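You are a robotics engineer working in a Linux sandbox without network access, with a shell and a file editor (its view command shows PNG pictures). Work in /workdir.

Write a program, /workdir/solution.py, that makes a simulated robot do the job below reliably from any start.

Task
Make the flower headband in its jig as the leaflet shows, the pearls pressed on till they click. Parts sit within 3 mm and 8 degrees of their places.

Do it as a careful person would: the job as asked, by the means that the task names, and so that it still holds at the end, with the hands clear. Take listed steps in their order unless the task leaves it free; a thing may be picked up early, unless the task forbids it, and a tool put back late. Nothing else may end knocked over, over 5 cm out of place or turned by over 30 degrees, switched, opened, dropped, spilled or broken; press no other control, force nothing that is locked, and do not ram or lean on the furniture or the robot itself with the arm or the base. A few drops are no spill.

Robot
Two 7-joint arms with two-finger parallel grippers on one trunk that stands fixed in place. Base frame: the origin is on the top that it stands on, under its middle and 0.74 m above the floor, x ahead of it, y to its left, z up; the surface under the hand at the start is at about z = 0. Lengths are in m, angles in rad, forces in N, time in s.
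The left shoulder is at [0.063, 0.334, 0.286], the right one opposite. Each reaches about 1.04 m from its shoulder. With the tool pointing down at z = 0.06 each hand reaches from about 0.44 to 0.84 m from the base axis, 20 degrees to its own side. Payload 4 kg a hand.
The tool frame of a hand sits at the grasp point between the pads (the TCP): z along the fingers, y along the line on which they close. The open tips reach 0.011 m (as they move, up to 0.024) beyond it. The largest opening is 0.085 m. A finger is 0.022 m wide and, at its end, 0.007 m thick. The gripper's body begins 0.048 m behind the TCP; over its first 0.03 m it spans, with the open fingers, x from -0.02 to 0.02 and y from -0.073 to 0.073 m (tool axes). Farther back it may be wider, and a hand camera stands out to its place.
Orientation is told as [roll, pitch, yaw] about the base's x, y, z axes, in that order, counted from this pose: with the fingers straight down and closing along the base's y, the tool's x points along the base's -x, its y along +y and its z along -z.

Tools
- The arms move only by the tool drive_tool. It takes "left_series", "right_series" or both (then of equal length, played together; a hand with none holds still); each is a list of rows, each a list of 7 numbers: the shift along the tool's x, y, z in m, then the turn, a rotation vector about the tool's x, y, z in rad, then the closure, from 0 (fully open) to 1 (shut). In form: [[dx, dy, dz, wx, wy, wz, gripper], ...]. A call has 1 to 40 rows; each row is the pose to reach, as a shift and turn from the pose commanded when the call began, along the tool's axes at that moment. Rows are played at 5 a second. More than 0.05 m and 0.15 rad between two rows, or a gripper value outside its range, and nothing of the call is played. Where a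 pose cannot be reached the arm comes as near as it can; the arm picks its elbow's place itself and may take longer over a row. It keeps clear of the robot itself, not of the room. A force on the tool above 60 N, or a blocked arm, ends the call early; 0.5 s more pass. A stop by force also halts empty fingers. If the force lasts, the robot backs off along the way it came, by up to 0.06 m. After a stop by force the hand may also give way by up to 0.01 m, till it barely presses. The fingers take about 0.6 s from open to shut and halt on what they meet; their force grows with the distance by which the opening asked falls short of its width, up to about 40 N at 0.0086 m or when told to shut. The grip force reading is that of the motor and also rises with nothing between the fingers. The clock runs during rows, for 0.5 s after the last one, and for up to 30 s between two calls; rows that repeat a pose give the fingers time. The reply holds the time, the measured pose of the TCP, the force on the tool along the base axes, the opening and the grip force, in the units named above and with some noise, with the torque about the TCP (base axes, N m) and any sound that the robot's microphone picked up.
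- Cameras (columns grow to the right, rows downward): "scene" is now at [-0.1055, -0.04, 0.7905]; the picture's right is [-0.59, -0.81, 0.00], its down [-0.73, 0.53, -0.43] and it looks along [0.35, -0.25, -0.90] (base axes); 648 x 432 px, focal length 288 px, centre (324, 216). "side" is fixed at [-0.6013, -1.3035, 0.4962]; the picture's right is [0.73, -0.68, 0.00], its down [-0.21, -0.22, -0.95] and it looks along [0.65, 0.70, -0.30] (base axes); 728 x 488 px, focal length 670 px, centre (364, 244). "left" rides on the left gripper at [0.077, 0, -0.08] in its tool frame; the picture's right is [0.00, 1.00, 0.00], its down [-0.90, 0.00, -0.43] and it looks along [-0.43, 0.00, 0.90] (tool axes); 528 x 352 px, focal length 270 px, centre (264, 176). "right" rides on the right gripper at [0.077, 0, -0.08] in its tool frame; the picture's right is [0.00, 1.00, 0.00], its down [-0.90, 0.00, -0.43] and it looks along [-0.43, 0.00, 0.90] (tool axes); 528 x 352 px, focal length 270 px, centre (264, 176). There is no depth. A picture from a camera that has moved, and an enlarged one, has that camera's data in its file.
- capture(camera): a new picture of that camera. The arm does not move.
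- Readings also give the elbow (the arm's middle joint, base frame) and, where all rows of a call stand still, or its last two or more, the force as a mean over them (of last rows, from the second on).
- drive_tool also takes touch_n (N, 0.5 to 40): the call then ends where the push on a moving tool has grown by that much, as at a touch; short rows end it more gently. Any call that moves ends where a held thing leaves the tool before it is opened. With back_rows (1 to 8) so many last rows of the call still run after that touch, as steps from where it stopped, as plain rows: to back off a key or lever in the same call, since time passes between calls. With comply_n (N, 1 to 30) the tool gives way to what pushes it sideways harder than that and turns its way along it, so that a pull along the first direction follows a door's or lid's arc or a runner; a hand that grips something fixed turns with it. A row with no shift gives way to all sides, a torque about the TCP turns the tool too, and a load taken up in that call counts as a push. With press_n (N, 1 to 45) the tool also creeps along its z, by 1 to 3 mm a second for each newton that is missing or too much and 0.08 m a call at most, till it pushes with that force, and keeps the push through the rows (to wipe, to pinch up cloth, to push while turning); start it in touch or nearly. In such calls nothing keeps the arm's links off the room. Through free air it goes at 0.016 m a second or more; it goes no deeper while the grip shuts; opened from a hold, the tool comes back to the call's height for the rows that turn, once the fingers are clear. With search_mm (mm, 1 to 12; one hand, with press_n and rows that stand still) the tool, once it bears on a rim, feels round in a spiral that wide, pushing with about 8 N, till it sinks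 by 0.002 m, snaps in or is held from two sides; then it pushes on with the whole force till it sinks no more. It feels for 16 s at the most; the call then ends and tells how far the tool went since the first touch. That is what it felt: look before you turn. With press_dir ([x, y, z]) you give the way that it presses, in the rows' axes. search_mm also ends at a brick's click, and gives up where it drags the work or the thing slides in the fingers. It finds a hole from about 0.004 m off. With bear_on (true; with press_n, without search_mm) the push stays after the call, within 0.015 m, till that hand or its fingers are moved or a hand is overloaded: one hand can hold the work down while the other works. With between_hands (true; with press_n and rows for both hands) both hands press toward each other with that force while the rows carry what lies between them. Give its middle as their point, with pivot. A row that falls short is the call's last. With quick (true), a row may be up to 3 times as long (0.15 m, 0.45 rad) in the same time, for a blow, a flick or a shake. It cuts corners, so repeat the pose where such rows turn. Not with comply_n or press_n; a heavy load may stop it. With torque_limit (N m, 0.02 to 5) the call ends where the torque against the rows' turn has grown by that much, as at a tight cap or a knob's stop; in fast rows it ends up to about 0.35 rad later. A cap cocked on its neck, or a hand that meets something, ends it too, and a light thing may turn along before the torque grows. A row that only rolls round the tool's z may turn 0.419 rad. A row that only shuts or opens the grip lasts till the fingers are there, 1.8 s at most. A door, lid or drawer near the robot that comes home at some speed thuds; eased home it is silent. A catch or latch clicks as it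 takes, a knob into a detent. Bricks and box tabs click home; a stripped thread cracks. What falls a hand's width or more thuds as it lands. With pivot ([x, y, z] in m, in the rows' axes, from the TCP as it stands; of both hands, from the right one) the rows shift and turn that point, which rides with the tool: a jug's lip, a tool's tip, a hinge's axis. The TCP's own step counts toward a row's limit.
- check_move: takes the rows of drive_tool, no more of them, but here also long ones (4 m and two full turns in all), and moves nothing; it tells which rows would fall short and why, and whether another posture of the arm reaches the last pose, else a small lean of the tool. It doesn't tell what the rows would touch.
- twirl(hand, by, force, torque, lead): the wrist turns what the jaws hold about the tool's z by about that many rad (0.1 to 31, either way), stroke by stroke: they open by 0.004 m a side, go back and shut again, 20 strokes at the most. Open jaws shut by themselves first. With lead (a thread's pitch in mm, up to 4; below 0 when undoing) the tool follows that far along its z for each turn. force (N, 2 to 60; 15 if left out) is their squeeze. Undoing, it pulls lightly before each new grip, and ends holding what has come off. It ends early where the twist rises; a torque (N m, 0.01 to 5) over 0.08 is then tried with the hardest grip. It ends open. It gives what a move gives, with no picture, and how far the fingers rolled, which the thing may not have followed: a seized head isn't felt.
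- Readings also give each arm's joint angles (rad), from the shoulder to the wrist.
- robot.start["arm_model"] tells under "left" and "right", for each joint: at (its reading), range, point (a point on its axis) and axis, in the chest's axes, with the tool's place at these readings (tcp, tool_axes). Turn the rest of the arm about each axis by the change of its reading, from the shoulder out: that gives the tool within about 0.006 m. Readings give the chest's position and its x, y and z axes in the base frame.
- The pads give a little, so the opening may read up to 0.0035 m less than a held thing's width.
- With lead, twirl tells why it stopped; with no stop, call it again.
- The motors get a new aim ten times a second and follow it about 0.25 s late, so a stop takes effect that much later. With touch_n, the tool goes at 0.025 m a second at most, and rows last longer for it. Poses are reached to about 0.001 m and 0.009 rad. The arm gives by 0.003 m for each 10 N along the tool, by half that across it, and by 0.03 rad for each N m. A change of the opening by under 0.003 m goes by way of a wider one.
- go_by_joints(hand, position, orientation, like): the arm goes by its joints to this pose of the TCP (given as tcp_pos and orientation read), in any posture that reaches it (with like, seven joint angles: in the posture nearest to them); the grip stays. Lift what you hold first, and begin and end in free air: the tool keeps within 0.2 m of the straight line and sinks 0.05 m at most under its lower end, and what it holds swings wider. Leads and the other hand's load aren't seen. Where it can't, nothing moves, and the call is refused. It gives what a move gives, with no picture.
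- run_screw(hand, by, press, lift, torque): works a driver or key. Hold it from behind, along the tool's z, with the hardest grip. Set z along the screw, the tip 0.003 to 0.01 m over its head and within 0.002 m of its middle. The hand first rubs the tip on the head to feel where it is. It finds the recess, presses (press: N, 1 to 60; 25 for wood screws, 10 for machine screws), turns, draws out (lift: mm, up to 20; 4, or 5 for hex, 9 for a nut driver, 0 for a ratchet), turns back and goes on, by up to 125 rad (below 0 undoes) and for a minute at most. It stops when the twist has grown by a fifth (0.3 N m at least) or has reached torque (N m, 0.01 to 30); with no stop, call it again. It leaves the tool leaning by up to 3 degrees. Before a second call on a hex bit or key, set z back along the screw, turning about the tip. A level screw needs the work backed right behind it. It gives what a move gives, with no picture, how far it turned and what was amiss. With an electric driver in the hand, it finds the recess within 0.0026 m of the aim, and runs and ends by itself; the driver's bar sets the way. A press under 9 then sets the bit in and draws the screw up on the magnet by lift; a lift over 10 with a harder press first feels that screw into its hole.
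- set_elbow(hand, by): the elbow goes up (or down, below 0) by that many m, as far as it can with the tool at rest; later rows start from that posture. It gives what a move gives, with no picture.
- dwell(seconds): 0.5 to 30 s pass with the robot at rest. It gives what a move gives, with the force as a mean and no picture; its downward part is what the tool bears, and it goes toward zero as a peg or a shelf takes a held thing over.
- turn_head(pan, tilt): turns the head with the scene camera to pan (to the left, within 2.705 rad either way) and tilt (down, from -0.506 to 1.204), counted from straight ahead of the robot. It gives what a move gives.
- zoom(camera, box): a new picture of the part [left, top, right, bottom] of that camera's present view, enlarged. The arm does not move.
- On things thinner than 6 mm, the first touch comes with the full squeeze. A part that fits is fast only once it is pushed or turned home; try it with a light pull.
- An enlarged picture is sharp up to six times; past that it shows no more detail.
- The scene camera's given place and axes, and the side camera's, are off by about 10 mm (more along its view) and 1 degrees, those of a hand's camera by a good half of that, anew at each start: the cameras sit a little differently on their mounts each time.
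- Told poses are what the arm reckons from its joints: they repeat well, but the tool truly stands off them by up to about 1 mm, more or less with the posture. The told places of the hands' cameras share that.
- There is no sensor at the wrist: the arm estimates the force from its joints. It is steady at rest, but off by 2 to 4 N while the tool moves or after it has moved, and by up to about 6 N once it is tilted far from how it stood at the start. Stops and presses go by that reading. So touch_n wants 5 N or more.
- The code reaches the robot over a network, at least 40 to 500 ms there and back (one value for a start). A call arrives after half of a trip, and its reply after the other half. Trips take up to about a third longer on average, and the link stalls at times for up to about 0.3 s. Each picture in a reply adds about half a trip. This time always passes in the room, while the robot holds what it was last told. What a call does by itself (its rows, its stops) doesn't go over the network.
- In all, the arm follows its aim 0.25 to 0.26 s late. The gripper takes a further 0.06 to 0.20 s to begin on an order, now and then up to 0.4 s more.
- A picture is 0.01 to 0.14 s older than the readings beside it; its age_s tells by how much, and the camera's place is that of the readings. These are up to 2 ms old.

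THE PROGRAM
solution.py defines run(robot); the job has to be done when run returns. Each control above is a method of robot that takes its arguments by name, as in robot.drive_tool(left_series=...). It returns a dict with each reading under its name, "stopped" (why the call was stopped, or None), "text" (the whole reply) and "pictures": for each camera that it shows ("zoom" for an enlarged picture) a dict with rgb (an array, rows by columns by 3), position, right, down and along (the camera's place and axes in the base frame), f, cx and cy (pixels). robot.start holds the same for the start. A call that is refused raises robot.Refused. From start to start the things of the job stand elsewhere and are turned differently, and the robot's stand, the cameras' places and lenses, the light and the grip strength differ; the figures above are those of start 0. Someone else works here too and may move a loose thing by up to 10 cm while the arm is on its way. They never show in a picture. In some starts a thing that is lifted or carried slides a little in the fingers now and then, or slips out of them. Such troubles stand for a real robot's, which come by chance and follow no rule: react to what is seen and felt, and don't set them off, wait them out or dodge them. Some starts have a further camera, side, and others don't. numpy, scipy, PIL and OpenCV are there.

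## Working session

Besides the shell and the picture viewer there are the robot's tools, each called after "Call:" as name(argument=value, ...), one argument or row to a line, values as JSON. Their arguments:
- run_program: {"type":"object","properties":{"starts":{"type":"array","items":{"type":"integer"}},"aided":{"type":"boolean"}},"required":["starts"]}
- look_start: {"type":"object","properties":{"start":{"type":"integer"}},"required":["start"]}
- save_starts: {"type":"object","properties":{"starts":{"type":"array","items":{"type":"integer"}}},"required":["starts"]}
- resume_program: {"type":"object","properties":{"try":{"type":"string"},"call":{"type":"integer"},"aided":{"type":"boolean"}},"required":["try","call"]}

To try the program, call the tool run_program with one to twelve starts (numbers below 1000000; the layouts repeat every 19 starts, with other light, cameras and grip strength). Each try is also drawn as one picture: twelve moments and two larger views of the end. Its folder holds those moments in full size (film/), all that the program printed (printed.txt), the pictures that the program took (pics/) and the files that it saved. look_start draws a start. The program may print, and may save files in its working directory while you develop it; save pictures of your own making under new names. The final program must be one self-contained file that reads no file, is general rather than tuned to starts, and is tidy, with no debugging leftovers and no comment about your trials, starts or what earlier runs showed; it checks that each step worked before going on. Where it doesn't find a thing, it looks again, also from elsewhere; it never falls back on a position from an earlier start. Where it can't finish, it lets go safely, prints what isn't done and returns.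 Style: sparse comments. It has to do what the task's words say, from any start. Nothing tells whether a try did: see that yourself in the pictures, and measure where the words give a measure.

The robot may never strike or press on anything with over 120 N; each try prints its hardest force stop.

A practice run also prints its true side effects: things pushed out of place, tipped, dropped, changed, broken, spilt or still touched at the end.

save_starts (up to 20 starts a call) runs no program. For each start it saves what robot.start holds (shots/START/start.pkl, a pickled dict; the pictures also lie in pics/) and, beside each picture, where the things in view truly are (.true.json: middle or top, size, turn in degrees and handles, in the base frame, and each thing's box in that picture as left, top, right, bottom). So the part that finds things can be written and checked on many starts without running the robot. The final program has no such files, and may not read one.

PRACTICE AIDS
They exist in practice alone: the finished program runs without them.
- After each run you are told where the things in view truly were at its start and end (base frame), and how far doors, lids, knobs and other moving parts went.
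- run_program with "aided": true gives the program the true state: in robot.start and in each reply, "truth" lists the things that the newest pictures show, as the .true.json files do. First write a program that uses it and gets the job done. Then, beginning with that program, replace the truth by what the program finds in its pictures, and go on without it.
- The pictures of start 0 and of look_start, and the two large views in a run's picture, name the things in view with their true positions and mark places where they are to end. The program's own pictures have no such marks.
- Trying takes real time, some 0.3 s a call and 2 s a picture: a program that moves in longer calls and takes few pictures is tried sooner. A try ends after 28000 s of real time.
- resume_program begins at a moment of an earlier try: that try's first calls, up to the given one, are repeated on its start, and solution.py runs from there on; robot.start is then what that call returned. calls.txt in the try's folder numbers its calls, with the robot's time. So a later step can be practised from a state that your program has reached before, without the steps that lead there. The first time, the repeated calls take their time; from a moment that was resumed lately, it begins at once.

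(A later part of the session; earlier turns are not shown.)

```bash
cd /workdir; sed -n 222,390p src/f_job.py; cat dev/exp_foot.py; cat dev/fault.py
```

```text
            yield

    def locate(self, kind, post):
        """Follows the leads, and looks ever more widely, till a hand's camera has measured such a part."""
        for _ in itertools.chain([None], self.wider_looks()):
            for _ in range(6):
                pose = self.inspect(kind, post, self.leads[kind].pop(0)[1]) if self.leads[kind] else None
                if pose is not None:
                    return pose
        raise Trouble(f'no {kind} part was found')

    def inspect(self, kind, post, rough):
        options = self.room.choices(self.able_arms(), kind, rough, grips_for(kind), self.goals(kind, post),
                                    np.empty((0, 4)), self.busy)
        for arm in dict.fromkeys([arm for arm, _, _ in options[:1]] + self.able_arms()):
            if self.go_see(arm, rough[:3, 3], 0.3 if kind == 'band' else 0.21, sight=(0, -0.25)):
                break
        else:
            return None
        whole = arm.look()
        self.note(whole, rough[:3, 3], 0.16)
        near = self.spot(kind, whole, rough[:3, 3], 0.2 if kind == 'band' else 0.14)
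        for _, guess in sorted(near, key=lambda lead: norm((lead[1] - rough)[:2, 3]) - 0.2 * min(lead[0], 0.6))[:4]:
            if norm(step_to(whole.hand[0], arm.pose)) > 0.02:
                break
            self.drop_leads(kind, guess)
            view = arm.look(guess[:3, 3], radius_of(kind) + 0.012)
            pose = self.measure(kind, view, guess, 0.005 if kind == 'band' else 0.003, depth=0.015)
            if kind == 'pearl' and (pose is None or not self.on_pedestal(kind, pose)):
                pose = self.study_pearl(arm, view, guess)
            elif kind in RINGS and (pose is None or tilt_of(pose) > deg(6)):
                pose = self.study_ring(kind, arm, view, guess)
            if pose is not None:
                self.boards = boards_near(whole, pose[:3, 3])
                return self.squared(kind, resting(kind, pose))
            self.dismissed.append((kind, guess[:3, 3]))
        return None

    def side_views(self, arm, point, radius):
        twists = np.copysign(1, arm.present_twist()) * np.array([2.1, 0, -2.1])
        return [arm.look(point, radius) for twist in twists if self.go_see(arm, point, 0.19, sight=(0, 0), twist=twist)]

    def study_ring(self, kind, arm, view, guess):
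        """Measures a ring that may lean on something, from all sides."""
        centres = [view.at_height(guess[:3, 3], z) for z in (0.015, 0.042)]
        fits = [ring_posture(kind, [view], centre, self.covers(kind, centre)) for centre in centres]
        fit = max(fits, key=lambda fit: fit.share)
        if fit.share < 0.55:
            return None
        centre = fit.pose[:3, 3]
        views = [view] + self.side_views(arm, centre, radius_of(kind) + 0.015)
        fit = ring_posture(kind, views, centre, self.covers(kind, centre))
        return fit.pose if fit.share > 0.6 else None

    def study_pearl(self, arm, view, guess):
        centre = find_ball(view, guess[:3, 3], 0.005)
        return None if centre is None else pearl_posture([view] + self.side_views(arm, centre, 0.025), centre)

    def covers(self, kind, point):
        top = point[2] + foot_of(kind)
        return [(centre, radius + 0.001) for centre, radius in self.flowers() if centre[2] > top + 0.003]

    def measure(self, kind, view, pose, reach, also_covered=(), **options):
        return measure(kind, view, pose, reach, self.covers(kind, pose[:3, 3]) + list(also_covered), **options)

    # ---- what goes where

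    def on_pedestal(self, kind, pose):
        return abs(pose[2, 3] - foot_of(kind) - PEDESTAL) < 0.003 and norm((pose - self.room.jig)[:2, 3]) > 0.12

    def squared(self, kind, pose):
        """Rings are held in line with the way they lay on their board: turns the frame to that petal."""
        if kind not in RINGS:
            return pose
        if self.board_yaw is None:
            self.board_yaw = yaw_of(pose)
        turns = like_turns(kind)
        return pose @ frame(yaw=turns[np.argmin(abs(wrap(yaw_of(pose) + turns - self.board_yaw, FLAT_TURNS[1])))])

    def goals(self, kind, post):
        if kind == 'band':
            return [self.room.jig]
        layer = sum(part.post == post for part in self.made)
        seat = post_foot(post) + UP * (BAND_H + RING_H * layer + foot_of(kind))
        return [self.room.jig @ frame(seat, yaw=PETAL_YAW + a) for a in like_turns(kind)]

    def flowers(self):
        return [(apply(self.room.jig, place[:3, 3]) + UP * foot_of(kind), radius_of(kind))
                for kind, _, place in self.made[1:]]

    def obstacles(self, kind):
        """What the fingers must miss, as discs: x, y, top and radius."""
        edge, out = plate_edges(30)
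        on_jig = [((x, y, PIN_H), PIN_R) for x, y in PINS] + [(p, 0.006) for p in edge - 0.006 * out]
        on_jig += [(p, 0.0045) for p in SCREW_TABS]
        if kind != 'band':
            on_jig += [(post_foot(post) + UP * BAND_H, PAD_R) for post in POSTS]
            on_jig += [(post_foot(post) + UP * height, POST_R) for post, (_, height) in POSTS.items()]
            on_jig += [(p + UP * BAND_H, 0.003) for p in ARC_R * heading(np.linspace(-ARC_END, ARC_END, 50))]
        discs = [(apply(self.room.jig, centre), radius) for centre, radius in on_jig]
        discs += [(apply(self.room.leaflet, [0, y, 0.012]), 0.012) for y in np.linspace(-0.5, 0.5, 50) * LEAFLET_W]
        discs += self.flowers() + [(p, 0.002) for p in self.boards] + [(p, 0.005) for p in self.pedestals]
        return np.array([[*centre, radius] for centre, radius in discs])

    def plan(self, kind, pose, goals, grips=None):
        grips = grips or grips_for(kind, self.on_pedestal(kind, pose))
        discs, tried = self.obstacles(kind), []
        for arm, grip, goal in self.room.choices(self.able_arms(), kind, pose, grips, goals, discs, self.busy):
            pick, put = pose @ grip.hold, goal @ grip.hold
            if sum(other is arm for other, _, _ in tried) >= 15 or any(
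                    other is arm and norm(step_to(a, pick)) + norm(step_to(b, put)) < 0.3 for other, a, b in tried):
                continue
            tried.append((arm, pick, put))
            if self.busy not in (None, arm):
                self.park(self.busy)
            hover = shifted(pick, UP * HOVER)
            high, over = carrying(kind, pose) @ grip.hold, carrying(kind, goal) @ grip.hold
            there = self.room.routes(arm, arm.aim, hover, hand_spheres(grip.gape), arm.present_twist())
            laden = hand_spheres(grip.width, inv(grip.hold) if kind == 'band' else None)
            back = self.room.routes(arm, high, over, laden)
            if there and back and arm.can_follow(there[0] + [pick, pick, high] + back[0] + [put, put]):
                return arm, grip, inv(self.room.jig) @ goal
        raise Trouble('no hand can take it to its place')

    # ---- one step

    def do_step(self, kind, post):
        self.room.failed, misses, drags = [], [], []
        for _ in range(32):
            pose = self.whereabouts = self.locate(kind, post)
            point = pose[:3, 3]
            missed = sum(norm(point - other) < 0.01 for other in misses)
            tried = [way for other, way in drags if norm(point - other) < 0.003]
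            try:
                if self.has_fallen(kind, pose) and missed + 2 * self.is_hemmed_in(kind, pose) > 2 * len(tried) + 1:
                    drags.append((point, self.drag_clear(kind, pose, tried)))
                elif self.is_overturned(kind, pose):
                    # Where a grip has failed, one across other petals may hold.
                    self.stand_up(kind, pose @ frame(yaw=len(misses) * like_turns(kind)[1]))
                elif kind == 'band' and missed > 1:
                    self.bring_nearer(pose)
                else:
                    return self.put_on(kind, post, pose)
            except (Trouble, self.robot.Refused) as trouble:
                print(f'{kind} ({post}): {trouble}; looking again')
                misses.append(point)
            self.recover(kind)
        raise Trouble(f'the {kind} part would not go on')

    def put_on(self, kind, post, pose):
        arm, grip, place = self.plan(kind, pose, self.goals(kind, post))
        self.pick(kind, arm, grip, pose)
        self.whereabouts = arm.jig @ place
        if kind == 'band':
            self.lay(kind, arm, arm.jig)
        else:
            self.thread(kind, post, arm, arm.jig @ place)
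        if kind != 'pearl':
            self.straighten(Placed(kind, post, place))
        self.made.append(Placed(kind, post, place))

    def recover(self, kind):
        """Frees the hand, notes where to look for the part, and looks over what is already made."""
        self.free_hand(kind)
        x, y, z = self.whereabouts[:3, 3]
        self.dismissed = []
        self.add_lead(kind, np.inf, frame([x, y, min(z, PEDESTAL)], yaw=yaw_of(self.whereabouts)))
        if self.busy is not None and norm((self.whereabouts - self.room.jig)[:2, 3]) < 0.15:
            with suppress(Trouble):


# ======== experiment: turning rings over, and other rare branches
_X = {'left': {}, 'band': None}
_RATE.update(yellow=0, white=0, pearl=0.0); _MODES[:] = ['late']; _OTHER = 0
def _rng(job):
    if _F['rng'] is None: _F['rng'] = np.random.default_rng(_zl.crc32(job.robot.start['pictures']['scene']['rgb'].tobytes()))
    return _F['rng']
_iso = Job.is_overturned
def _forced(job, kind, pose):
    real = _iso(job, kind, pose); key = job.todo[0]
    if kind in RINGS:
        t, _ = _near(kind, pose[:3, 3]); left = _X['left'].setdefault(key, 3 if _rng(job).random() < (0.6 if kind == 'green' else 0.0) else 0)
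        if job.has_fallen(kind, pose): print('FACE', kind, t and t['tilt'], 'seen', real, 'forcing' if left and t and t['tilt'] < 150 else '')
        if t and t['tilt'] > 150: _X['left'][key] = 0
        elif left:
            _X['left'][key] -= 1
            return True
    return real
Job.is_overturned = _forced
_put = Job.put_on
def _fput(job, kind, post, pose):
    if kind == 'band':
        if _X['band'] is None: _X['band'] = 0
        if _X['band']:
            _X['band'] -= 1; raise Trouble('made-up')
    if kind == 'pearl' and not _X.get('foot') and job.on_pedestal(kind, pose):
        _X['foot'] = True; real = job.room.leaflet
        job.room.leaflet = real @ frame([0.03, 0, 0])
        try:
            y = apply(inv(real), job.room.jig[:3, 3])[1] + _rng(job).uniform(-0.09, 0.02)
            spots = [real @ frame([-0.012, y, 0.014], yaw=a) for a in (0, pi)]
            grips = [g for g in grips_for(kind, True)[::len(LEANS)]]
            best = [(g, s @ frame(yaw=-yaw_of(g.hold @ DOWN))) for g in grips for s in spots]
            for g, s in best:
                with suppress(Trouble):
                    plan = job.plan(kind, pose, [s], [g]); break
            else:
                plan = None
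            if plan:
                print('FOOT'); job.relay(kind, pose, *plan); raise Trouble('made-up')
        finally:
            job.room.leaflet = real
    return _put(job, kind, post, pose)
Job.put_on = _fput
_jm = Job.measure
def _fmeasure(job, *a, **k):
    f = _sys._getframe(1)
    if f.f_code.co_name == 'observe':
        if f.f_locals['margin'] == 0.008: _X['blind'] = _rng(job).choice([0, 1, 2], p=[1, 0, 0])
        if _X['blind']:
            _X['blind'] -= 1; return None
    return _jm(job, *a, **k)
Job.measure = _fmeasure
_wrap(Arm, 'unwind', lambda arm: print('UNWIND', arm.side, np.array(arm.joints)), lambda arm, r: print('    ->', np.array(arm.joints), _S['t']))
_wrap(Job, 'relay', lambda job, kind, pose, arm, grip, place: print('relay', kind, arm.side, f"tip {np.degrees(abs(tilt_of(arm.jig @ place) - tilt_of(pose))):.0f}", np.array(place[:3, 3] * 1000)))
def _after_survey(job, r):
    if False:
        arm = job.able_arms()[-1]; job.park(arm); arm.unwind(); q = list(arm.joints)
        like = q[:4] + [float(wrap(q[4] + pi) * 0.9), -q[5], float(wrap(q[6] + pi))]
        try:
            arm.read(job.robot.go_by_joints(hand=arm.side, like=like, **arm.told)); arm.aim = arm.pose
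            print('FLIPPED', np.array(arm.joints))
            for _ in range(4):
                if arm.is_wound_up(): arm.unwind()
        except job.robot.Refused as e:
            print('no flip', e)
_wrap(Job, 'survey', after=_after_survey)


# ======== development only: made-up troubles, to exercise the recoveries
import zlib as _zl, collections as _co
_F = {'rng': None, 'done': _co.Counter(), 'mode': None}
_RATE = {'band': 0.0, 'pearl': 0.75, 'yellow': 0.6, 'white': 0.6}; _OTHER = 0.25; _MOST = 2
_MODES = ['early', 'way', 'late', 'late', 'late']
_pick = Job.pick
def _fpick(job, kind, arm, grip, pose):
    _pick(job, kind, arm, grip, pose)
    if _F['rng'] is None: _F['rng'] = np.random.default_rng(_zl.crc32(job.robot.start['pictures']['scene']['rgb'].tobytes()))
    rng, key = _F['rng'], job.todo[0]; _F['mode'] = None
    if _sys._getframe(1).f_code.co_name == 'relay': return
    if _F['done'][key] < (1 if kind == 'pearl' else _MOST) and rng.random() < _RATE.get(kind, _OTHER):
        _F['mode'] = rng.choice(_MODES)
        print('FAULT', kind, key[1], _F['mode'])
    _F['done'][key] += 1
Job.pick = _fpick
_drive = Arm.drive
def _fdrive(arm, poses, **k):
    mode, rng = _F['mode'], _F['rng']
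    if arm.held is not None and mode in ('early', 'way', 'late'):
        _F['mode'] = None
        n = {'early': 1, 'way': int(rng.integers(1, len(poses))), 'late': len(poses) - int(rng.integers(0, 3))}[mode]
        _drive(arm, poses[:max(n, 1)], **k)
        arm.opening = arm.grip.width + 0.014
        return _drive(arm, [arm.aim] * 3)
    return _drive(arm, poses, **k)
Arm.drive = _fdrive
_lih = Job.look_in_hand
def _flih(job, kind, arm, view=None):
    _lih(job, kind, arm, view)
    if _F['mode'] == 'down':
        _F['mode'] = None; raise Trouble('made-up')
    if _F['mode'] == 'miss':
        _F['n'] = _F.get('n', 0) + 1
        if _F['n'] % 2 == 0 or kind == 'band': _F['mode'] = None
        arm.held = shifted(arm.held, (0.0045 if kind == 'band' else 0.0026) * heading(_F['rng'].uniform(0, 6.3)))
Job.look_in_hand = _flih
```

```bash
cd /workdir; cat src/e_plan.py; cat dev/tail.py
```

```text
# ---------------------------------------------------------------- planning

Grip = namedtuple('Grip', 'hold width gape dip cost')
LEANS = deg([0, 6, -6, 12, -12, 18, -18, 24, -24])
HOVER, CARRY_Z, PARK_Z = 0.06, 0.068, 0.40
LEAST_CLEARANCE = 0.008
FLAT_TURNS = deg(np.arange(0, 360, 36))
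BODY = [(0.08, 0, -0.092, 0.022), (0, 0, -0.11, 0.05), (0, 0, -0.19, 0.05), (0, 0, -0.29, 0.065)]


def hand_spheres(opening, band=None):
    """The hand, and the band if it holds it in this pose, as spheres in the tool's frame."""
    spheres = list(BODY)
    for side in (1, -1):
        spheres.append((0, side * (0.034 + opening / 5), -0.045, 0.024))
        # Shut fingertips fit wherever a part can lie.
        if opening:
            spheres.append((0, side * (opening / 2 + 0.005), 0.008, 0.015))
    if band is not None:
        spheres += [(*apply(band, p), 0.003) for p in ARC_R * heading(np.linspace(-ARC_END, ARC_END, 13))]
        spheres += [(*apply(band, post_foot(post)), PAD_R) for post in POSTS]
    return np.array(spheres)


def grips_for(kind, raised=False):
    """Ways to hold a part, each with the tool's pose in the part's frame and the fingertips' dip below its foot."""
    if kind == 'band':
        centre, deepest = BAND_H / 2, -0.0015
        spots = [((ARC_R - 0.0005) * heading(a), a + pi / 2 + flip, 0.005, 0.019, 0.25 if abs(a) < 0.5 else 0)
                 for a in deg([-92, -81, -70, -22, 22, 70, 81, 92]) for flip in (0, pi)]
    elif kind == 'pearl':
        centre, deepest = 0.0, -0.001
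        spots = [(np.zeros(3), a, 2 * PEARL_R, 2 * PEARL_R + 0.012, 0) for a in like_turns(kind)]
    else:
        centre, deepest = 0.0, 0.0055 if raised else 0.0002
        across = RINGS[kind].across
        spots = [(np.zeros(3), a, across, across + 0.012, 0) for a in FLAT_TURNS]
    grips = []
    for (point, yaw, width, gape, cost), lean in itertools.product(spots, LEANS):
        slant = abs(np.sin(lean))
        # A thin grip moves toward the fingertips' lower corner when the tool leans.
        aside = 0.005 * np.sign(lean) if kind != 'band' and deepest < 0.002 else 0.0
        corner = (FINGER_HALF - abs(aside)) * slant
        dip = min(deepest, 0.002 + corner)
        depth = (centre + foot_of(kind) + dip - corner) / np.cos(lean)
        hold = pointing(point + UP * centre, yaw, lean) @ frame([aside, 0, depth - tip_reach(width)])
        grips.append(Grip(hold, width, gape, dip, cost + (8 * slant if deepest < 0.002 else 0) * slant))
    return grips


def corner_grip(width, lean, aside, depth):
    hold = pointing(np.zeros(3), 0, lean) @ frame([aside, 0, depth - tip_reach(width)])
    return Grip(hold, width, width + 0.012, 0.0, 0)


def tippings(kind, pose):
    """Ways to tip an overturned part: a level frame at its middle, a grip in it, the turn about y, the end height."""
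    if kind in RINGS:
        across = RINGS[kind].across
        grip = corner_grip(across, deg(-34), -0.0074, 0.0015)
        return [(pose @ frame(yaw=yaw), grip, pi / 2, max(across / 2, 0.016)) for yaw in FLAT_TURNS]
    lying, tilt = frame(apply(pose, -BALL_DROP * UP), yaw=np.arctan2(-pose[1, 2], -pose[0, 2])), tilt_of(pose)
    # Let go too far from upright, a pearl rolls back; so from its crown it first goes onto its side.
    angle = min(tilt if tilt < deg(112) else tilt - deg(100), deg(67))
    return [(lying, corner_grip(2 * PEARL_R, deg(lean), aside, depth), angle, PEARL_FOOT)
            for lean, aside, depth in ((-12, 0.0052, 0.0038), (-18, 0.0046, 0.0024), (-6, 0.0059, 0.0045))]


def finger_room(poses, gape, tip_z, discs):
    """The least distance from the fingertips to the discs (x, y, top, radius) that reach their height."""
    near = discs[discs[:, 2] > tip_z + 0.001]
    out = near[:, :3] - (poses @ [0, 0, tip_reach(gape), 1])[:, None, :3]
    along, across = (abs(np.sum(out * heading(yaw_of(poses @ DOWN) + a)[:, None], -1)) for a in (0, pi / 2))
    gap = np.hypot(np.maximum(along - FINGER_HALF, 0), np.maximum(abs(across - gape / 2 - 0.005) - 0.005, 0))
    return np.min(gap - near[:, 3], 1, initial=1.0)


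def grip_room(kind, pose, grip, discs):
    return finger_room((pose @ grip.hold)[None], grip.gape, pose[2, 3] - foot_of(kind) - grip.dip, discs)[0]


def drags_for(kind, pose, discs, liked):
    """Ways to draw a fallen part along under the shut fingertips, best first: their shift, and grips on its top."""
    centre, downhill = pose[:3, 3], pose[:3, 2] * (1, 1, 0) * (kind in RINGS)
    half = half_height(kind, pose)
    dip = 0.002 - half - foot_of(kind)
    near = discs[discs[:, 2] > centre[2] - half + 0.003]
    found = []
    for yaw, behind in itertools.product(deg(np.arange(0, 360, 15)), (0.0045, 0.0075, FINGER_HALF)):
        way = heading(yaw)
        tips = (FINGER_HALF - behind) * way + UP * half
        grips = [Grip(pointing(tips, yaw + flip, lean) @ frame(UP * -tip_reach(0)), 0, 0, dip, 0)
                 for lean in LEANS[:5] for flip in (0, pi)]
        room = grip_room(kind, frame(centre), grips[0], discs)
        free = [np.min(norm((near[:, :3] - centre - d * way)[:, :2]) - near[:, 3], initial=radius_of(kind) + d)
                for d in (0.004, 0.012, 0.024)]
        slope = downhill @ way if norm(downhill) < 0.95 else abs(downhill @ way)
        # A pearl rolls back under the fingertips by half their way.
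        stroke = 2 * behind - 0.003
        found.append((sum(free) + 0.5 * stroke + 5 * min(room, 0) + 0.05 * slope + liked @ way, stroke * way, grips))
    best = sorted(found, key=lambda item: -item[0])[:8]
    # Leaning fingertips tend to slide over the part, so they come last.
    return [(stroke, grips[:count]) for count in (2, None) for _, stroke, grips in best]


class Room:
    """What the hands must keep clear of: the head's mast, the arms' feet, the leaflets and the wall."""

    def __init__(self, arms):
        self.columns = [(0, 0, 0.055, 0.07), (0, 0, 0.035, 1.0)] + [(*arm.shoulder[:2], 0.06, 0.36) for arm in arms]
        self.jig = self.leaflet = None
        self.pan = 0.0
        self.failed = []

    def clearance(self, poses, spheres):
        points = np.einsum('nij,sj->nsi', poses[:, :3, :3], spheres[:, :3]) + poses[:, None, :3, 3]
        plates = [(*(d * heading(self.pan))[:2], 0.04, 0.13) for d in (0.035, -0.055)]
        gaps = [np.maximum(norm(points[..., :2] - (x, y)) - radius, points[..., 2] - top)
                for x, y, radius, top in self.columns + plates]
        if self.jig is not None:
            x, y, z = np.moveaxis(apply(inv(self.jig), points), -1, 0)
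            gaps.append(WALL_BEHIND_JIG - x)
            gaps.append(np.max([NEXT_LEAFLETS[0] - x, NEXT_LEAFLETS[1] - abs(y), z - LEAFLET_H], 0))
            x, y, z = np.moveaxis(apply(inv(self.leaflet), points), -1, 0)
            before = (z * LEAFLET_LEAN - x * LEAFLET_H) / np.hypot(LEAFLET_LEAN, LEAFLET_H)
            gaps.append(np.max([before, abs(y) - LEAFLET_W / 2, z - LEAFLET_H], 0) - 0.005)
            # Only the fingers may come near the table and the flowers.
            flowers = np.min([norm((points - apply(self.jig, post_foot(post)))[..., :2]) for post in POSTS], 0)
            above = np.minimum(z - 0.025, np.maximum(flowers - 0.02, z - 0.055))
            gaps.append(np.where(np.arange(len(spheres)) < len(BODY), above, 1))
        return np.min(np.min(gaps, 0) - spheres[:, 3], 1)

    def strain(self, arm, poses, spheres):
        """How awkward each pose is for the arm; infinite where it won't do."""
        span = norm((poses @ WRIST)[:, :3] - arm.shoulder)
        twist, clear = abs(arm.twist(poses)), self.clearance(poses, spheres)
        cost = (ramp(span, 0.285, NEAREST) + ramp(span, 0.66, FARTHEST) + ramp(twist, 1.8, MOST_TWIST)
                + 3 * ramp(clear, 0.035, LEAST_CLEARANCE) + 4 * tilt_of(poses @ DOWN))
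        fine = (span > NEAREST) & (span < FARTHEST) & (twist < MOST_TWIST) & (clear > LEAST_CLEARANCE)
        return np.where(fine & (abs(arm.bearing(poses)) < 2.6), cost, np.inf)

    def routes(self, arm, start, end, spheres, twist=None):
        """Clear ways between two poses in free air, swinging round the arm's foot; the best first."""
        ends = np.array([start, end])
        twists, bearings = arm.twist(ends), arm.bearing(ends)
        twists[0] = twists[0] if twist is None else twist
        radii, heights = norm((ends @ WRIST)[:, :2] - arm.shoulder[:2]), ends[:, 2, 3]
        leans = [rotvec_of(frame(yaw=-yaw_of(T @ DOWN)) @ T @ DOWN) for T in ends]
        t = np.linspace(0, 1, 200)
        bearing = np.interp(t, [0, 1], bearings)
        yaw = bearing + np.interp(t, [0, 1], twists) + pi
        rotations = (Rotation.from_rotvec(yaw[:, None] * UP)
                     * Rotation.from_rotvec(leans[0] + t[:, None] * (leans[1] - leans[0])))
        poses = np.tile(np.eye(4), (len(t), 1, 1))
        poses[:, :3, :3] = rotations.as_matrix() @ DOWN[:3, :3]
        to_wrist = poses[:, :3, :3] @ WRIST[:3]
        share = np.clip(0.1 / (abs(bearings[1] - bearings[0]) * radii.mean() + 1e-6), 0.25, 0.5)
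        middle = np.sin(pi / 2 * ramp(np.minimum(t, 1 - t), 0, share))
        climb = ramp(t, 0, 2 * share) if heights[1] > heights[0] else ramp(t, 1 - 2 * share, 1)
        least = min(0.015, self.clearance(ends, spheres).min() - 0.003)
        found = []
        for arch, bulge in itertools.product((0, 0.06, 0.15, 0.28), (0, -0.04, 0.04, -0.1, 0.1, -0.2, -0.35)):
            z = heights[0] + (heights[1] - heights[0]) * climb + arch * middle
            above = z + to_wrist[:, 2] - arm.shoulder[2]
            inner, outer = (np.sqrt(np.maximum(span ** 2 - above ** 2, 0.2 ** 2)) for span in (NEAREST, FARTHEST))
            radius = np.interp(t, [0, 1], radii) + bulge * middle
            radius += (np.clip(radius, inner, outer) - radius) * ramp(np.minimum(t, 1 - t), 0, 0.1)
            poses[:, :3, 3] = arm.shoulder + radius[:, None] * heading(bearing) - to_wrist
            poses[:, 2, 3] = z
            clear = self.clearance(poses[::3], spheres).min()
            if clear > least:
                strides = np.maximum(norm(np.diff(poses[:, :3, 3], axis=0)) / 0.04,
                                     (rotations[:-1].inv() * rotations[1:]).magnitude() / 0.115)
                way = np.r_[0, np.cumsum(strides)]
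                picks = np.searchsorted(way, np.linspace(0, way[-1], int(way[-1]) + 2)[1:] - 1e-9)
                length = norm(np.diff(poses[:, :3, 3], axis=0)).sum()
                found.append((length + 2 * arch + 10 * max(0.035 - clear, 0), list(poses[picks[:-1]]) + [end]))
        return [poses for _, poses in sorted(found, key=lambda item: item[0])]

    def viewpoints(self, arm, target, distance, sight=(0, -0.3), twist=None):
        """Poses from which the arm's camera sees the target in the given direction of its picture; the best first."""
        ray = np.array([*sight, 1.0])
        offset = apply(arm.mount, distance * ray / norm(ray))
        poses = np.array([pointing(np.zeros(3), yaw, lean) for yaw in deg(np.arange(0, 360, 15)) for lean in LEANS])
        poses[:, :3, 3] = target - poses[:, :3, :3] @ offset
        wanted = arm.present_twist() if twist is None else twist
        cost = self.strain(arm, poses, hand_spheres(arm.opening))
        cost += (0.3 if twist is None else 2) * abs(arm.twist(poses) - wanted)
        return [(cost[i], poses[i]) for i in np.argsort(cost) if np.isfinite(cost[i])]

    def failures(self, pick):
        return sum(norm((pick - T)[:3, 3]) < 0.015 and abs(pick[:3, 1] @ T[:3, 1]) > 0.9 for T in self.failed)

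    def choices(self, arms, kind, pose, grips, goals, discs, busy):
        """Arm, grip and goal for moving a part; the least awkward first."""
        found = []
        goals = np.array(goals)
        seat_z = goals[0, 2, 3] - foot_of(kind)
        for arm, grip in itertools.product(arms, grips):
            pick, puts = (pose @ grip.hold)[None], goals @ grip.hold
            spheres = hand_spheres(grip.gape)
            cost = max(self.strain(arm, np.vstack([pick, [shifted(pick[0], UP * HOVER)]]), spheres))
            if np.isinf(cost):
                continue
            cost = cost + np.maximum(self.strain(arm, puts, spheres),
                                     self.strain(arm, np.array([shifted(T, UP * HOVER) for T in puts]), spheres))
            cost += 6 * ramp(grip_room(kind, pose, grip, discs), 0.003, -0.001)
            cost += 6 * ramp(finger_room(puts, grip.width + 0.008, seat_z + 0.001, discs), 0.003, -0.001)
            cost += 3 * self.failures(pick[0])
            cost += grip.cost + 0.15 * abs(arm.twist(puts) - arm.twist(pick))
            cost += 0.1 * abs(arm.twist(pick) - arm.present_twist()) if arm is busy else 1.2
            found += [(c, arm, grip, goal) for c, goal in zip(cost, goals) if np.isfinite(c)]
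        return [item[1:] for item in sorted(found, key=lambda item: item[0])]


# ======== development logging only
import pickle as _pk, time as _tm, traceback as _tb, sys as _sys, builtins as _bi
np.set_printoptions(precision=2, suppress=True, linewidth=220)
_LOG = []; _S = {'tag': '', 'truth': [], 't': 0, 'n': 0}; _OUT = open('log.txt', 'w', buffering=1)
def _p(*a): _bi.print(*a, file=_OUT)
def print(*a): _p('!!', *a); _bi.print(f"#{_S['n']}", *a)
_NAMES = {'band': 'headband', 'green': 'leaf ring', 'pink': 'large petal ring', 'white': 'small petal ring', 'yellow': 'small petal ring', 'blue': 'medium petal ring', 'purple': 'medium petal ring', 'pearl': 'snap pearl', 'ball': 'snap pearl'}
def _near(kind, p):
    c = [t for t in _S['truth'] if t['name'] == _NAMES.get(kind)]
    if not c: return None, None
    t = min(c, key=lambda t: norm(np.array(t['centre']) - p)); q = np.array(t['centre'])
    if kind == 'band': q = q - 0.022 * heading(deg(t['yaw'] + 90)) - [0, 0, .019]
    return t, q
def _truth(kind, p):
    t, q = _near(kind, p)
    return f" | truth d={(p - q) * 1000} yaw={t['yaw']} tilt={t['tilt']}" if t else ''
class _Spy:
    def __init__(s, r): s._r = r; s.start = r.start; s.Refused = r.Refused; s.n = 0
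    def __getattr__(s, name):
        def call(**kw):
            try: r = getattr(s._r, name)(**kw)
            except s.Refused as e: _p(f'  refused {name}: {e}'); raise
            s.n += 1; _S['n'] = s.n
            _S['truth'] = r.get('truth', _S['truth']); _S['t'] = r.get('time_s', _S['t'])
            who = _sys._getframe(2).f_code.co_name
            if name == 'drive_tool':
                h = 'left' if 'left_series' in kw else 'right'; opts = {k: v for k, v in kw.items() if 'series' not in k}
                odd = [l for l in r['text'].split('\n') if ' out of reach' in l or 'heard' in l or 'short' in l or 'search' in l or 'felt' in l]
                _p(f"  #{s.n} t={r['time_s']} {h[0]} n={len(kw[h + '_series'])} p={np.array(r[h + '_tcp_pos']) * 1000} w={r[h + '_width'] * 1000:.1f} F={r[h + '_ft_force']} q={np.array(r[h + '_joint angles'])} el={np.array(r[h + '_elbow'])} {opts or ''} {r['stopped'] or ''} {odd or ''}")
                if 'search_mm' in kw: _p(r['text'])
            elif name == 'check_move':
                if 'every row is in' not in r['text']: _p(f"  #{s.n} check: {r['text'][:300]}")
            elif name in ('zoom', 'capture'):
                p = r['pictures']['zoom' if name == 'zoom' else kw['camera']]
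                _LOG.append((f"{_S['tag']} {who}", kw['camera'], {**p, 'rgb': cv2.imencode('.png', p['rgb'])[1]}, {'call': s.n, 'truth': _S['truth']})); _p(f"  #{s.n} pic {len(_LOG) - 1} {kw['camera']} {who}")
            else: _p(f"  #{s.n} {name} {kw} {r['stopped']}")
            return r
        return call
_refine = refine; _measure = measure; _FITS = []
def _vid(v): return next((i for i, l in list(enumerate(_LOG))[::-1] if np.allclose(l[2]['position'], v.told[:3, 3]) and l[2]['f'] == v.f), None)
def refine(kind, views, pose, spread, *a, **k):
    before = [v.pose.copy() for v in views]
    f = _refine(kind, views, pose, spread, *a, **k); d = step_to(pose, f.pose); who = _sys._getframe(1).f_code.co_name
    _S.setdefault('shares', []).append(round(float(f.share), 2))
    if who == 'measure': return f
    _FITS.append(dict(kind=kind, who=who, views=[(_vid(v), b, v.hand) for v, b in zip(views, before)], pose=pose, spread=spread, a=a, k=k, out=tuple(f)))
    _p(f"    fit{len(_FITS) - 1} {who} {kind} x{len(views)} p={f.pose[:3, 3] * 1000} yaw={np.degrees(yaw_of(f.pose)):.1f} d={d[:3] * 1000} {np.degrees(d[3:])} share={f.share:.2f}", f.fix * 1000 if len(f.fix) else '', _truth(kind, f.pose[:3, 3]))
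    return f
def measure(kind, view, pose, *a, **k):
    _S['shares'] = []; who = _sys._getframe(2).f_code.co_name
    r = _measure(kind, view, pose, *a, **k); q = pose if r is None else r; d = step_to(pose, q)
    _FITS.append(dict(kind=kind, who=who, views=[(_vid(view), view.pose.copy(), view.hand)], pose=pose, spread=None, a=a, k=k, out=(q, 0 if r is None else 1)))
    _p(f"    fit{len(_FITS) - 1} {who} {kind} {'NONE ' if r is None else ''}p={q[:3, 3] * 1000} yaw={np.degrees(yaw_of(q)):.1f} tilt={np.degrees(tilt_of(q)):.1f} d={d[:3] * 1000} {np.degrees(d[3:])} shares={_S['shares']}", _truth(kind, q[:3, 3]))
    return r
def _wrap(cls, name, before=None, after=None):
    fn = getattr(cls, name)
    def w(self, *a, **k):
        if before: before(self, *a, **k)
        r = fn(self, *a, **k)
        if after: after(self, r, *a, **k)
        return r
    setattr(cls, name, w)
def _step(job, kind, post):
    _S['tag'] = kind; _p(f"== {kind} {post} t={_S['t']} call={job.robot.n} leads", [(round(float(s), 2), *(p[:2, 3] * 1000).round().astype(int).tolist()) for s, p in job.leads[kind]])
_wrap(Job, 'do_step', _step)
_wrap(Job, 'plan', after=lambda job, c, kind, pose, *a: _p(f"  plan {c[0].side} lean={np.degrees(tilt_of(c[1].hold @ DOWN)):.0f} hold={c[1].hold[:3, 3] * 1000} w={c[1].width} twist={np.degrees(c[0].twist(pose @ c[1].hold)):.0f}->{np.degrees(c[0].twist(job.room.jig @ c[2] @ c[1].hold)):.0f}"))
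def _where(job, kind, pose):
    t, q = _near(kind, pose[:3, 3])
    return f"at {apply(inv(job.room.jig), pose[:3, 3]) * 1000} tilt {np.degrees(tilt_of(pose)):.0f}" + (f" (true {t['tilt']}, off {(pose[:3, 3] - q) * 1000})" if t else '')
_wrap(Job, 'drag_clear', after=lambda job, r, kind, pose, tried: print('dragged', kind, _where(job, kind, pose), 'way', job.room.jig[:3, :3].T @ r))
_wrap(Job, 'locate', after=lambda job, r, kind, post: job.has_fallen(kind, r) and print('found', kind, _where(job, kind, r)))
_wrap(Job, 'straighten', after=lambda job, r, part: r and print('straightened', part.kind, part.post))
_wrap(Arm, 'go', after=lambda arm, r, pose, *a, **k: _p(f"      err={(arm.pose[:3, 3] - pose[:3, 3]) * 1000} {np.degrees(step_to(pose, arm.pose)[3:])}"))
def _score(job):
    jig = job.room.jig; out = []; level = {p: 0 for p in POSTS}
    for kind, post in [('band', None)] + STEPS:
        goal = jig[:3, 3] if kind == 'band' else apply(jig, post_foot(post) + UP * (BAND_H + RING_H * level[post] + foot_of(kind)))
        if post: level[post] += 1
        t, q = _near(kind, goal)
        if not t: out.append(f'{kind}:?'); continue
        dy = 0 if kind == 'pearl' else np.degrees(wrap(deg(t['yaw']) - yaw_of(jig) + pi / 2, 2 * pi / (RINGS[kind].petals if post else 1)))
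        out.append(f"{kind[:3]} {norm((q - goal)[:2]) * 1000:.1f}/{(q - goal)[2] * 1000:.0f}/{dy:.0f}/{t['tilt']}")
    return '; '.join(out)
_run = run
def run(robot):
    t0 = _tm.time(); c0 = _tm.process_time(); jobs = []
    _wrap(Job, 'make', lambda job: jobs.append(job))
    spy = _Spy(robot)
    try:
        _run(spy)
        if 'truth' in robot.start:
            spy.capture(camera='scene'); print('SCORE', _score(jobs[0]))
    except BaseException:
        _p(_tb.format_exc()); raise
    finally:
        j = jobs[0]
        _pk.dump(dict(log=_LOG, fits=_FITS, grey={**{a.side: a.grey for a in j.arms}, 'scene': j.scene_grey}, fix={a.side: a.fix for a in j.arms}, jig=j.room.jig, leaflet=j.room.leaflet), open('log.pkl', 'wb'))
        print(f'END todo={len(j.todo)} real={_tm.time() - t0:.0f}s cpu={_tm.process_time() - c0:.0f}s')
def _band(job, pose):
    off = inv(job.busy.jig) @ pose; marks = np.array([post_foot(p) for p in POSTS] + [np.zeros(3)])
    print('BAND', job.busy.side[0], len(job.made), 'off', off[:2, 3] * 1000, f'{np.degrees(yaw_of(off)):.2f}', f'max {norm((apply(off, marks) - marks)[:, :2]).max() * 1000:.1f}', 'at lookout', job.busy.lookout is not None and f'{norm(step_to(job.busy.lookout, job.busy.pose)):.3f}', 'q3', job.busy.joints[2])
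_wrap(Job, 'observe_band', after=_band)
_wrap(Job, 'choose_lookout', after=lambda job, r, arm: print('LOOKOUT', arm.side[0], None if arm.lookout is None else (arm.lookout_fix - arm.fix)[:3] * 1000, 'q3', arm.joints[2]))
```

```bash
cd /workdir; ls runs | tail -5; ls runs/*27* | head; cat runs/*027*/*21*/printed.txt 2>/dev/null | head -70; cat dev/lg.sh
```

```text
026_start311
027_start19
027_start21
027_start301
027_start304
runs/015_start27:
calls.txt
film
film.png
log.pkl
log.txt
pics
printed.txt
solution.py

# usage: lg.sh run/start from to  (call numbers)
r=${1%/*}; s=${1#*/}
awk -v a=$2 -v b=$3 '/^  #[0-9]+/{n=substr($1,2)+0} n>=a&&n<=b' runs/$(printf %03d $r)_start$s/log.txt | sed -E 's/ q=\[[^]]*\] el=\[[^]]*\]//; s/ +/ /g; s/the force on the tool changed by as much as was asked; the commanded pose now lies on the line.*/TOUCH/; s/-0\. /0 /g' | cut -c1-${4:-210}
```

```bash
cd /workdir; cat runs/027_start21/printed.txt | cut -c1-220
```

```text
#31 LOOKOUT r [ 0.01  0.07 -0.1 ] q3 -1.222
#57 BAND r 0 off [0.42 0.38] -0.17 max 0.6 at lookout 0.004 q3 -1.614
#357 pearl (middle): it slipped out of the fingers; looking again
#365 BAND r 10 off [-0.08  0.37] -0.37 max 0.4 at lookout 0.003 q3 -1.405
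#391 found pearl at [ 31.94 107.5   -4.91] tilt 133 (true 133, off [-0.15  0.19  0.09])
#399 pearl (middle): the fingers met something; looking again
#406 BAND r 10 off [0.05 0.38] -0.30 max 0.4 at lookout 0.006 q3 -0.874
#428 found pearl at [ 31.94 107.5   -4.48] tilt 133 (true 133, off [-0.15  0.19  0.52])
#435 pearl (middle): the fingers met something; looking again
#442 BAND r 10 off [0.07 0.39] -0.34 max 0.4 at lookout 0.006 q3 -0.82
#464 found pearl at [ 31.84 107.55  -4.7 ] tilt 133 (true 133, off [-0.25  0.24  0.3 ])
#470 dragged pearl at [ 31.84 107.55  -4.7 ] tilt 133 (true 124, off [ 2.75 -5.76 -0.7 ]) way [-0.71  0.71  0.  ]
#477 BAND r 10 off [-0.26  0.56] -0.33 max 0.6 at lookout 0.009 q3 -0.862
#499 found pearl at [ 29.29 112.73  -4.68] tilt 132 (true 134, off [ 0.19  0.42 -0.68])
#505 dragged pearl at [ 29.29 112.73  -4.68] tilt 132 (true 85, off [ 4.19 -3.58 -3.68]) way [-0.87  0.5   0.  ]
#512 BAND r 10 off [0.05 0.33] -0.34 max 0.4 at lookout 0.004 q3 -0.747
#534 found pearl at [ 40.63 112.97  -4.92] tilt 136 (true 133, off [-0.46  0.66  0.08])
#542 pearl (middle): the fingers met something; looking again
#549 BAND r 10 off [0.07 0.35] -0.35 max 0.4 at lookout 0.008 q3 -0.744
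#571 found pearl at [ 40.62 113.09  -5.05] tilt 136 (true 133, off [-0.47  0.79 -0.05])
#578 pearl (middle): the fingers met something; looking again
#585 BAND r 10 off [-0.09  0.55] -0.31 max 0.6 at lookout 0.004 q3 -0.593
#607 found pearl at [ 40.66 113.12  -4.79] tilt 136 (true 133, off [-0.43  0.82  0.21])
#614 dragged pearl at [ 40.66 113.12  -4.79] tilt 136 (true 76, off [-8.43 -4.18 -1.79]) way [ 0.87  0.5  -0.  ]
#621 BAND r 10 off [0.05 0.42] -0.35 max 0.4 at lookout 0.009 q3 -0.433
#643 found pearl at [ 35.83 110.23  -4.7 ] tilt 134 (true 133, off [-0.26 -0.08  0.3 ])
#649 dragged pearl at [ 35.83 110.23  -4.7 ] tilt 134 (true 74, off [ 5.74 -6.08 -1.7 ]) way [-0.71  0.71  0.  ]
#656 BAND r 10 off [0.08 0.69] -0.34 max 0.7 at lookout 0.011 q3 -0.246
#678 found pearl at [ 47.26 113.81  -4.76] tilt 136 (true 133, off [0.17 0.51 0.24])
#684 dragged pearl at [ 47.26 113.81  -4.76] tilt 136 (true 84, off [ 3.17 -8.49 -0.76]) way [-0.26  0.97  0.  ]
#691 BAND r 10 off [0.07 0.44] -0.33 max 0.4 at lookout 0.006 q3 0.154
#713 found pearl at [ 42.07 121.92  -4.1 ] tilt 99 (true 96, off [-0.04  0.62 -0.1 ])
#720 dragged pearl at [ 42.07 121.92  -4.1 ] tilt 99 (true 68, off [-9.04 -2.38 -1.1 ]) way [ 0.97  0.26 -0.  ]
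#727 BAND r 10 off [0.14 0.54] -0.35 max 0.6 at lookout 0.005 q3 0.316
#749 found pearl at [ 39.8  105.27  -4.58] tilt 131 (true 133, off [-0.28  0.97  0.42])
#755 dragged pearl at [ 39.8  105.27  -4.58] tilt 131 (true 127, off [-0.28 -8.03 -0.58]) way [0. 1. 0.]
#762 BAND r 10 off [0.34 0.47] -0.35 max 0.7 at lookout 0.008 q3 0.651
#784 found pearl at [ 41.19 113.4   -4.51] tilt 133 (true 133, off [0.1  0.1  0.49])
#808 BAND r 10 off [0.04 0.57] -0.34 max 0.6 at lookout 0.004 q3 0.763
#830 found pearl at [-7.66  1.61  7.02] tilt 133 (true 133, off [0.41 0.24 0.02])
#855 BAND r 10 off [0.03 0.52] -0.34 max 0.5 at lookout 0.008 q3 0.616
#877 found pearl at [-6.96 -0.16  7.72] tilt 95 (true 96, off [ 0.1   0.47 -0.28])
#901 BAND r 10 off [0.22 0.52] -0.35 max 0.6 at lookout 0.004 q3 0.485
#923 found pearl at [-5.89  1.01  7.71] tilt 96 (true 96, off [ 0.18  0.64 -0.29])
#949 BAND r 10 off [-0.05  0.55] -0.31 max 0.5 at lookout 0.005 q3 0.37
#958 Stopped: the pearl part would not go on. Not done: pearl (middle)
#961 SCORE ban 1.1/-0/-0/0; blu 0.5/-0/-1/0; pur 0.7/-0/-0/0; gre 0.8/-0/-0/0; yel 0.5/-0/-1/0; yel 0.7/-0/-0/0; pin 1.2/-0/-1/0; whi 1.2/-0/1/0; pea 0.5/-0/0/0; pea 0.7/-0/0/0; pea 57.3/-6/0/0
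#961 END todo=1 real=2157s cpu=118s
```

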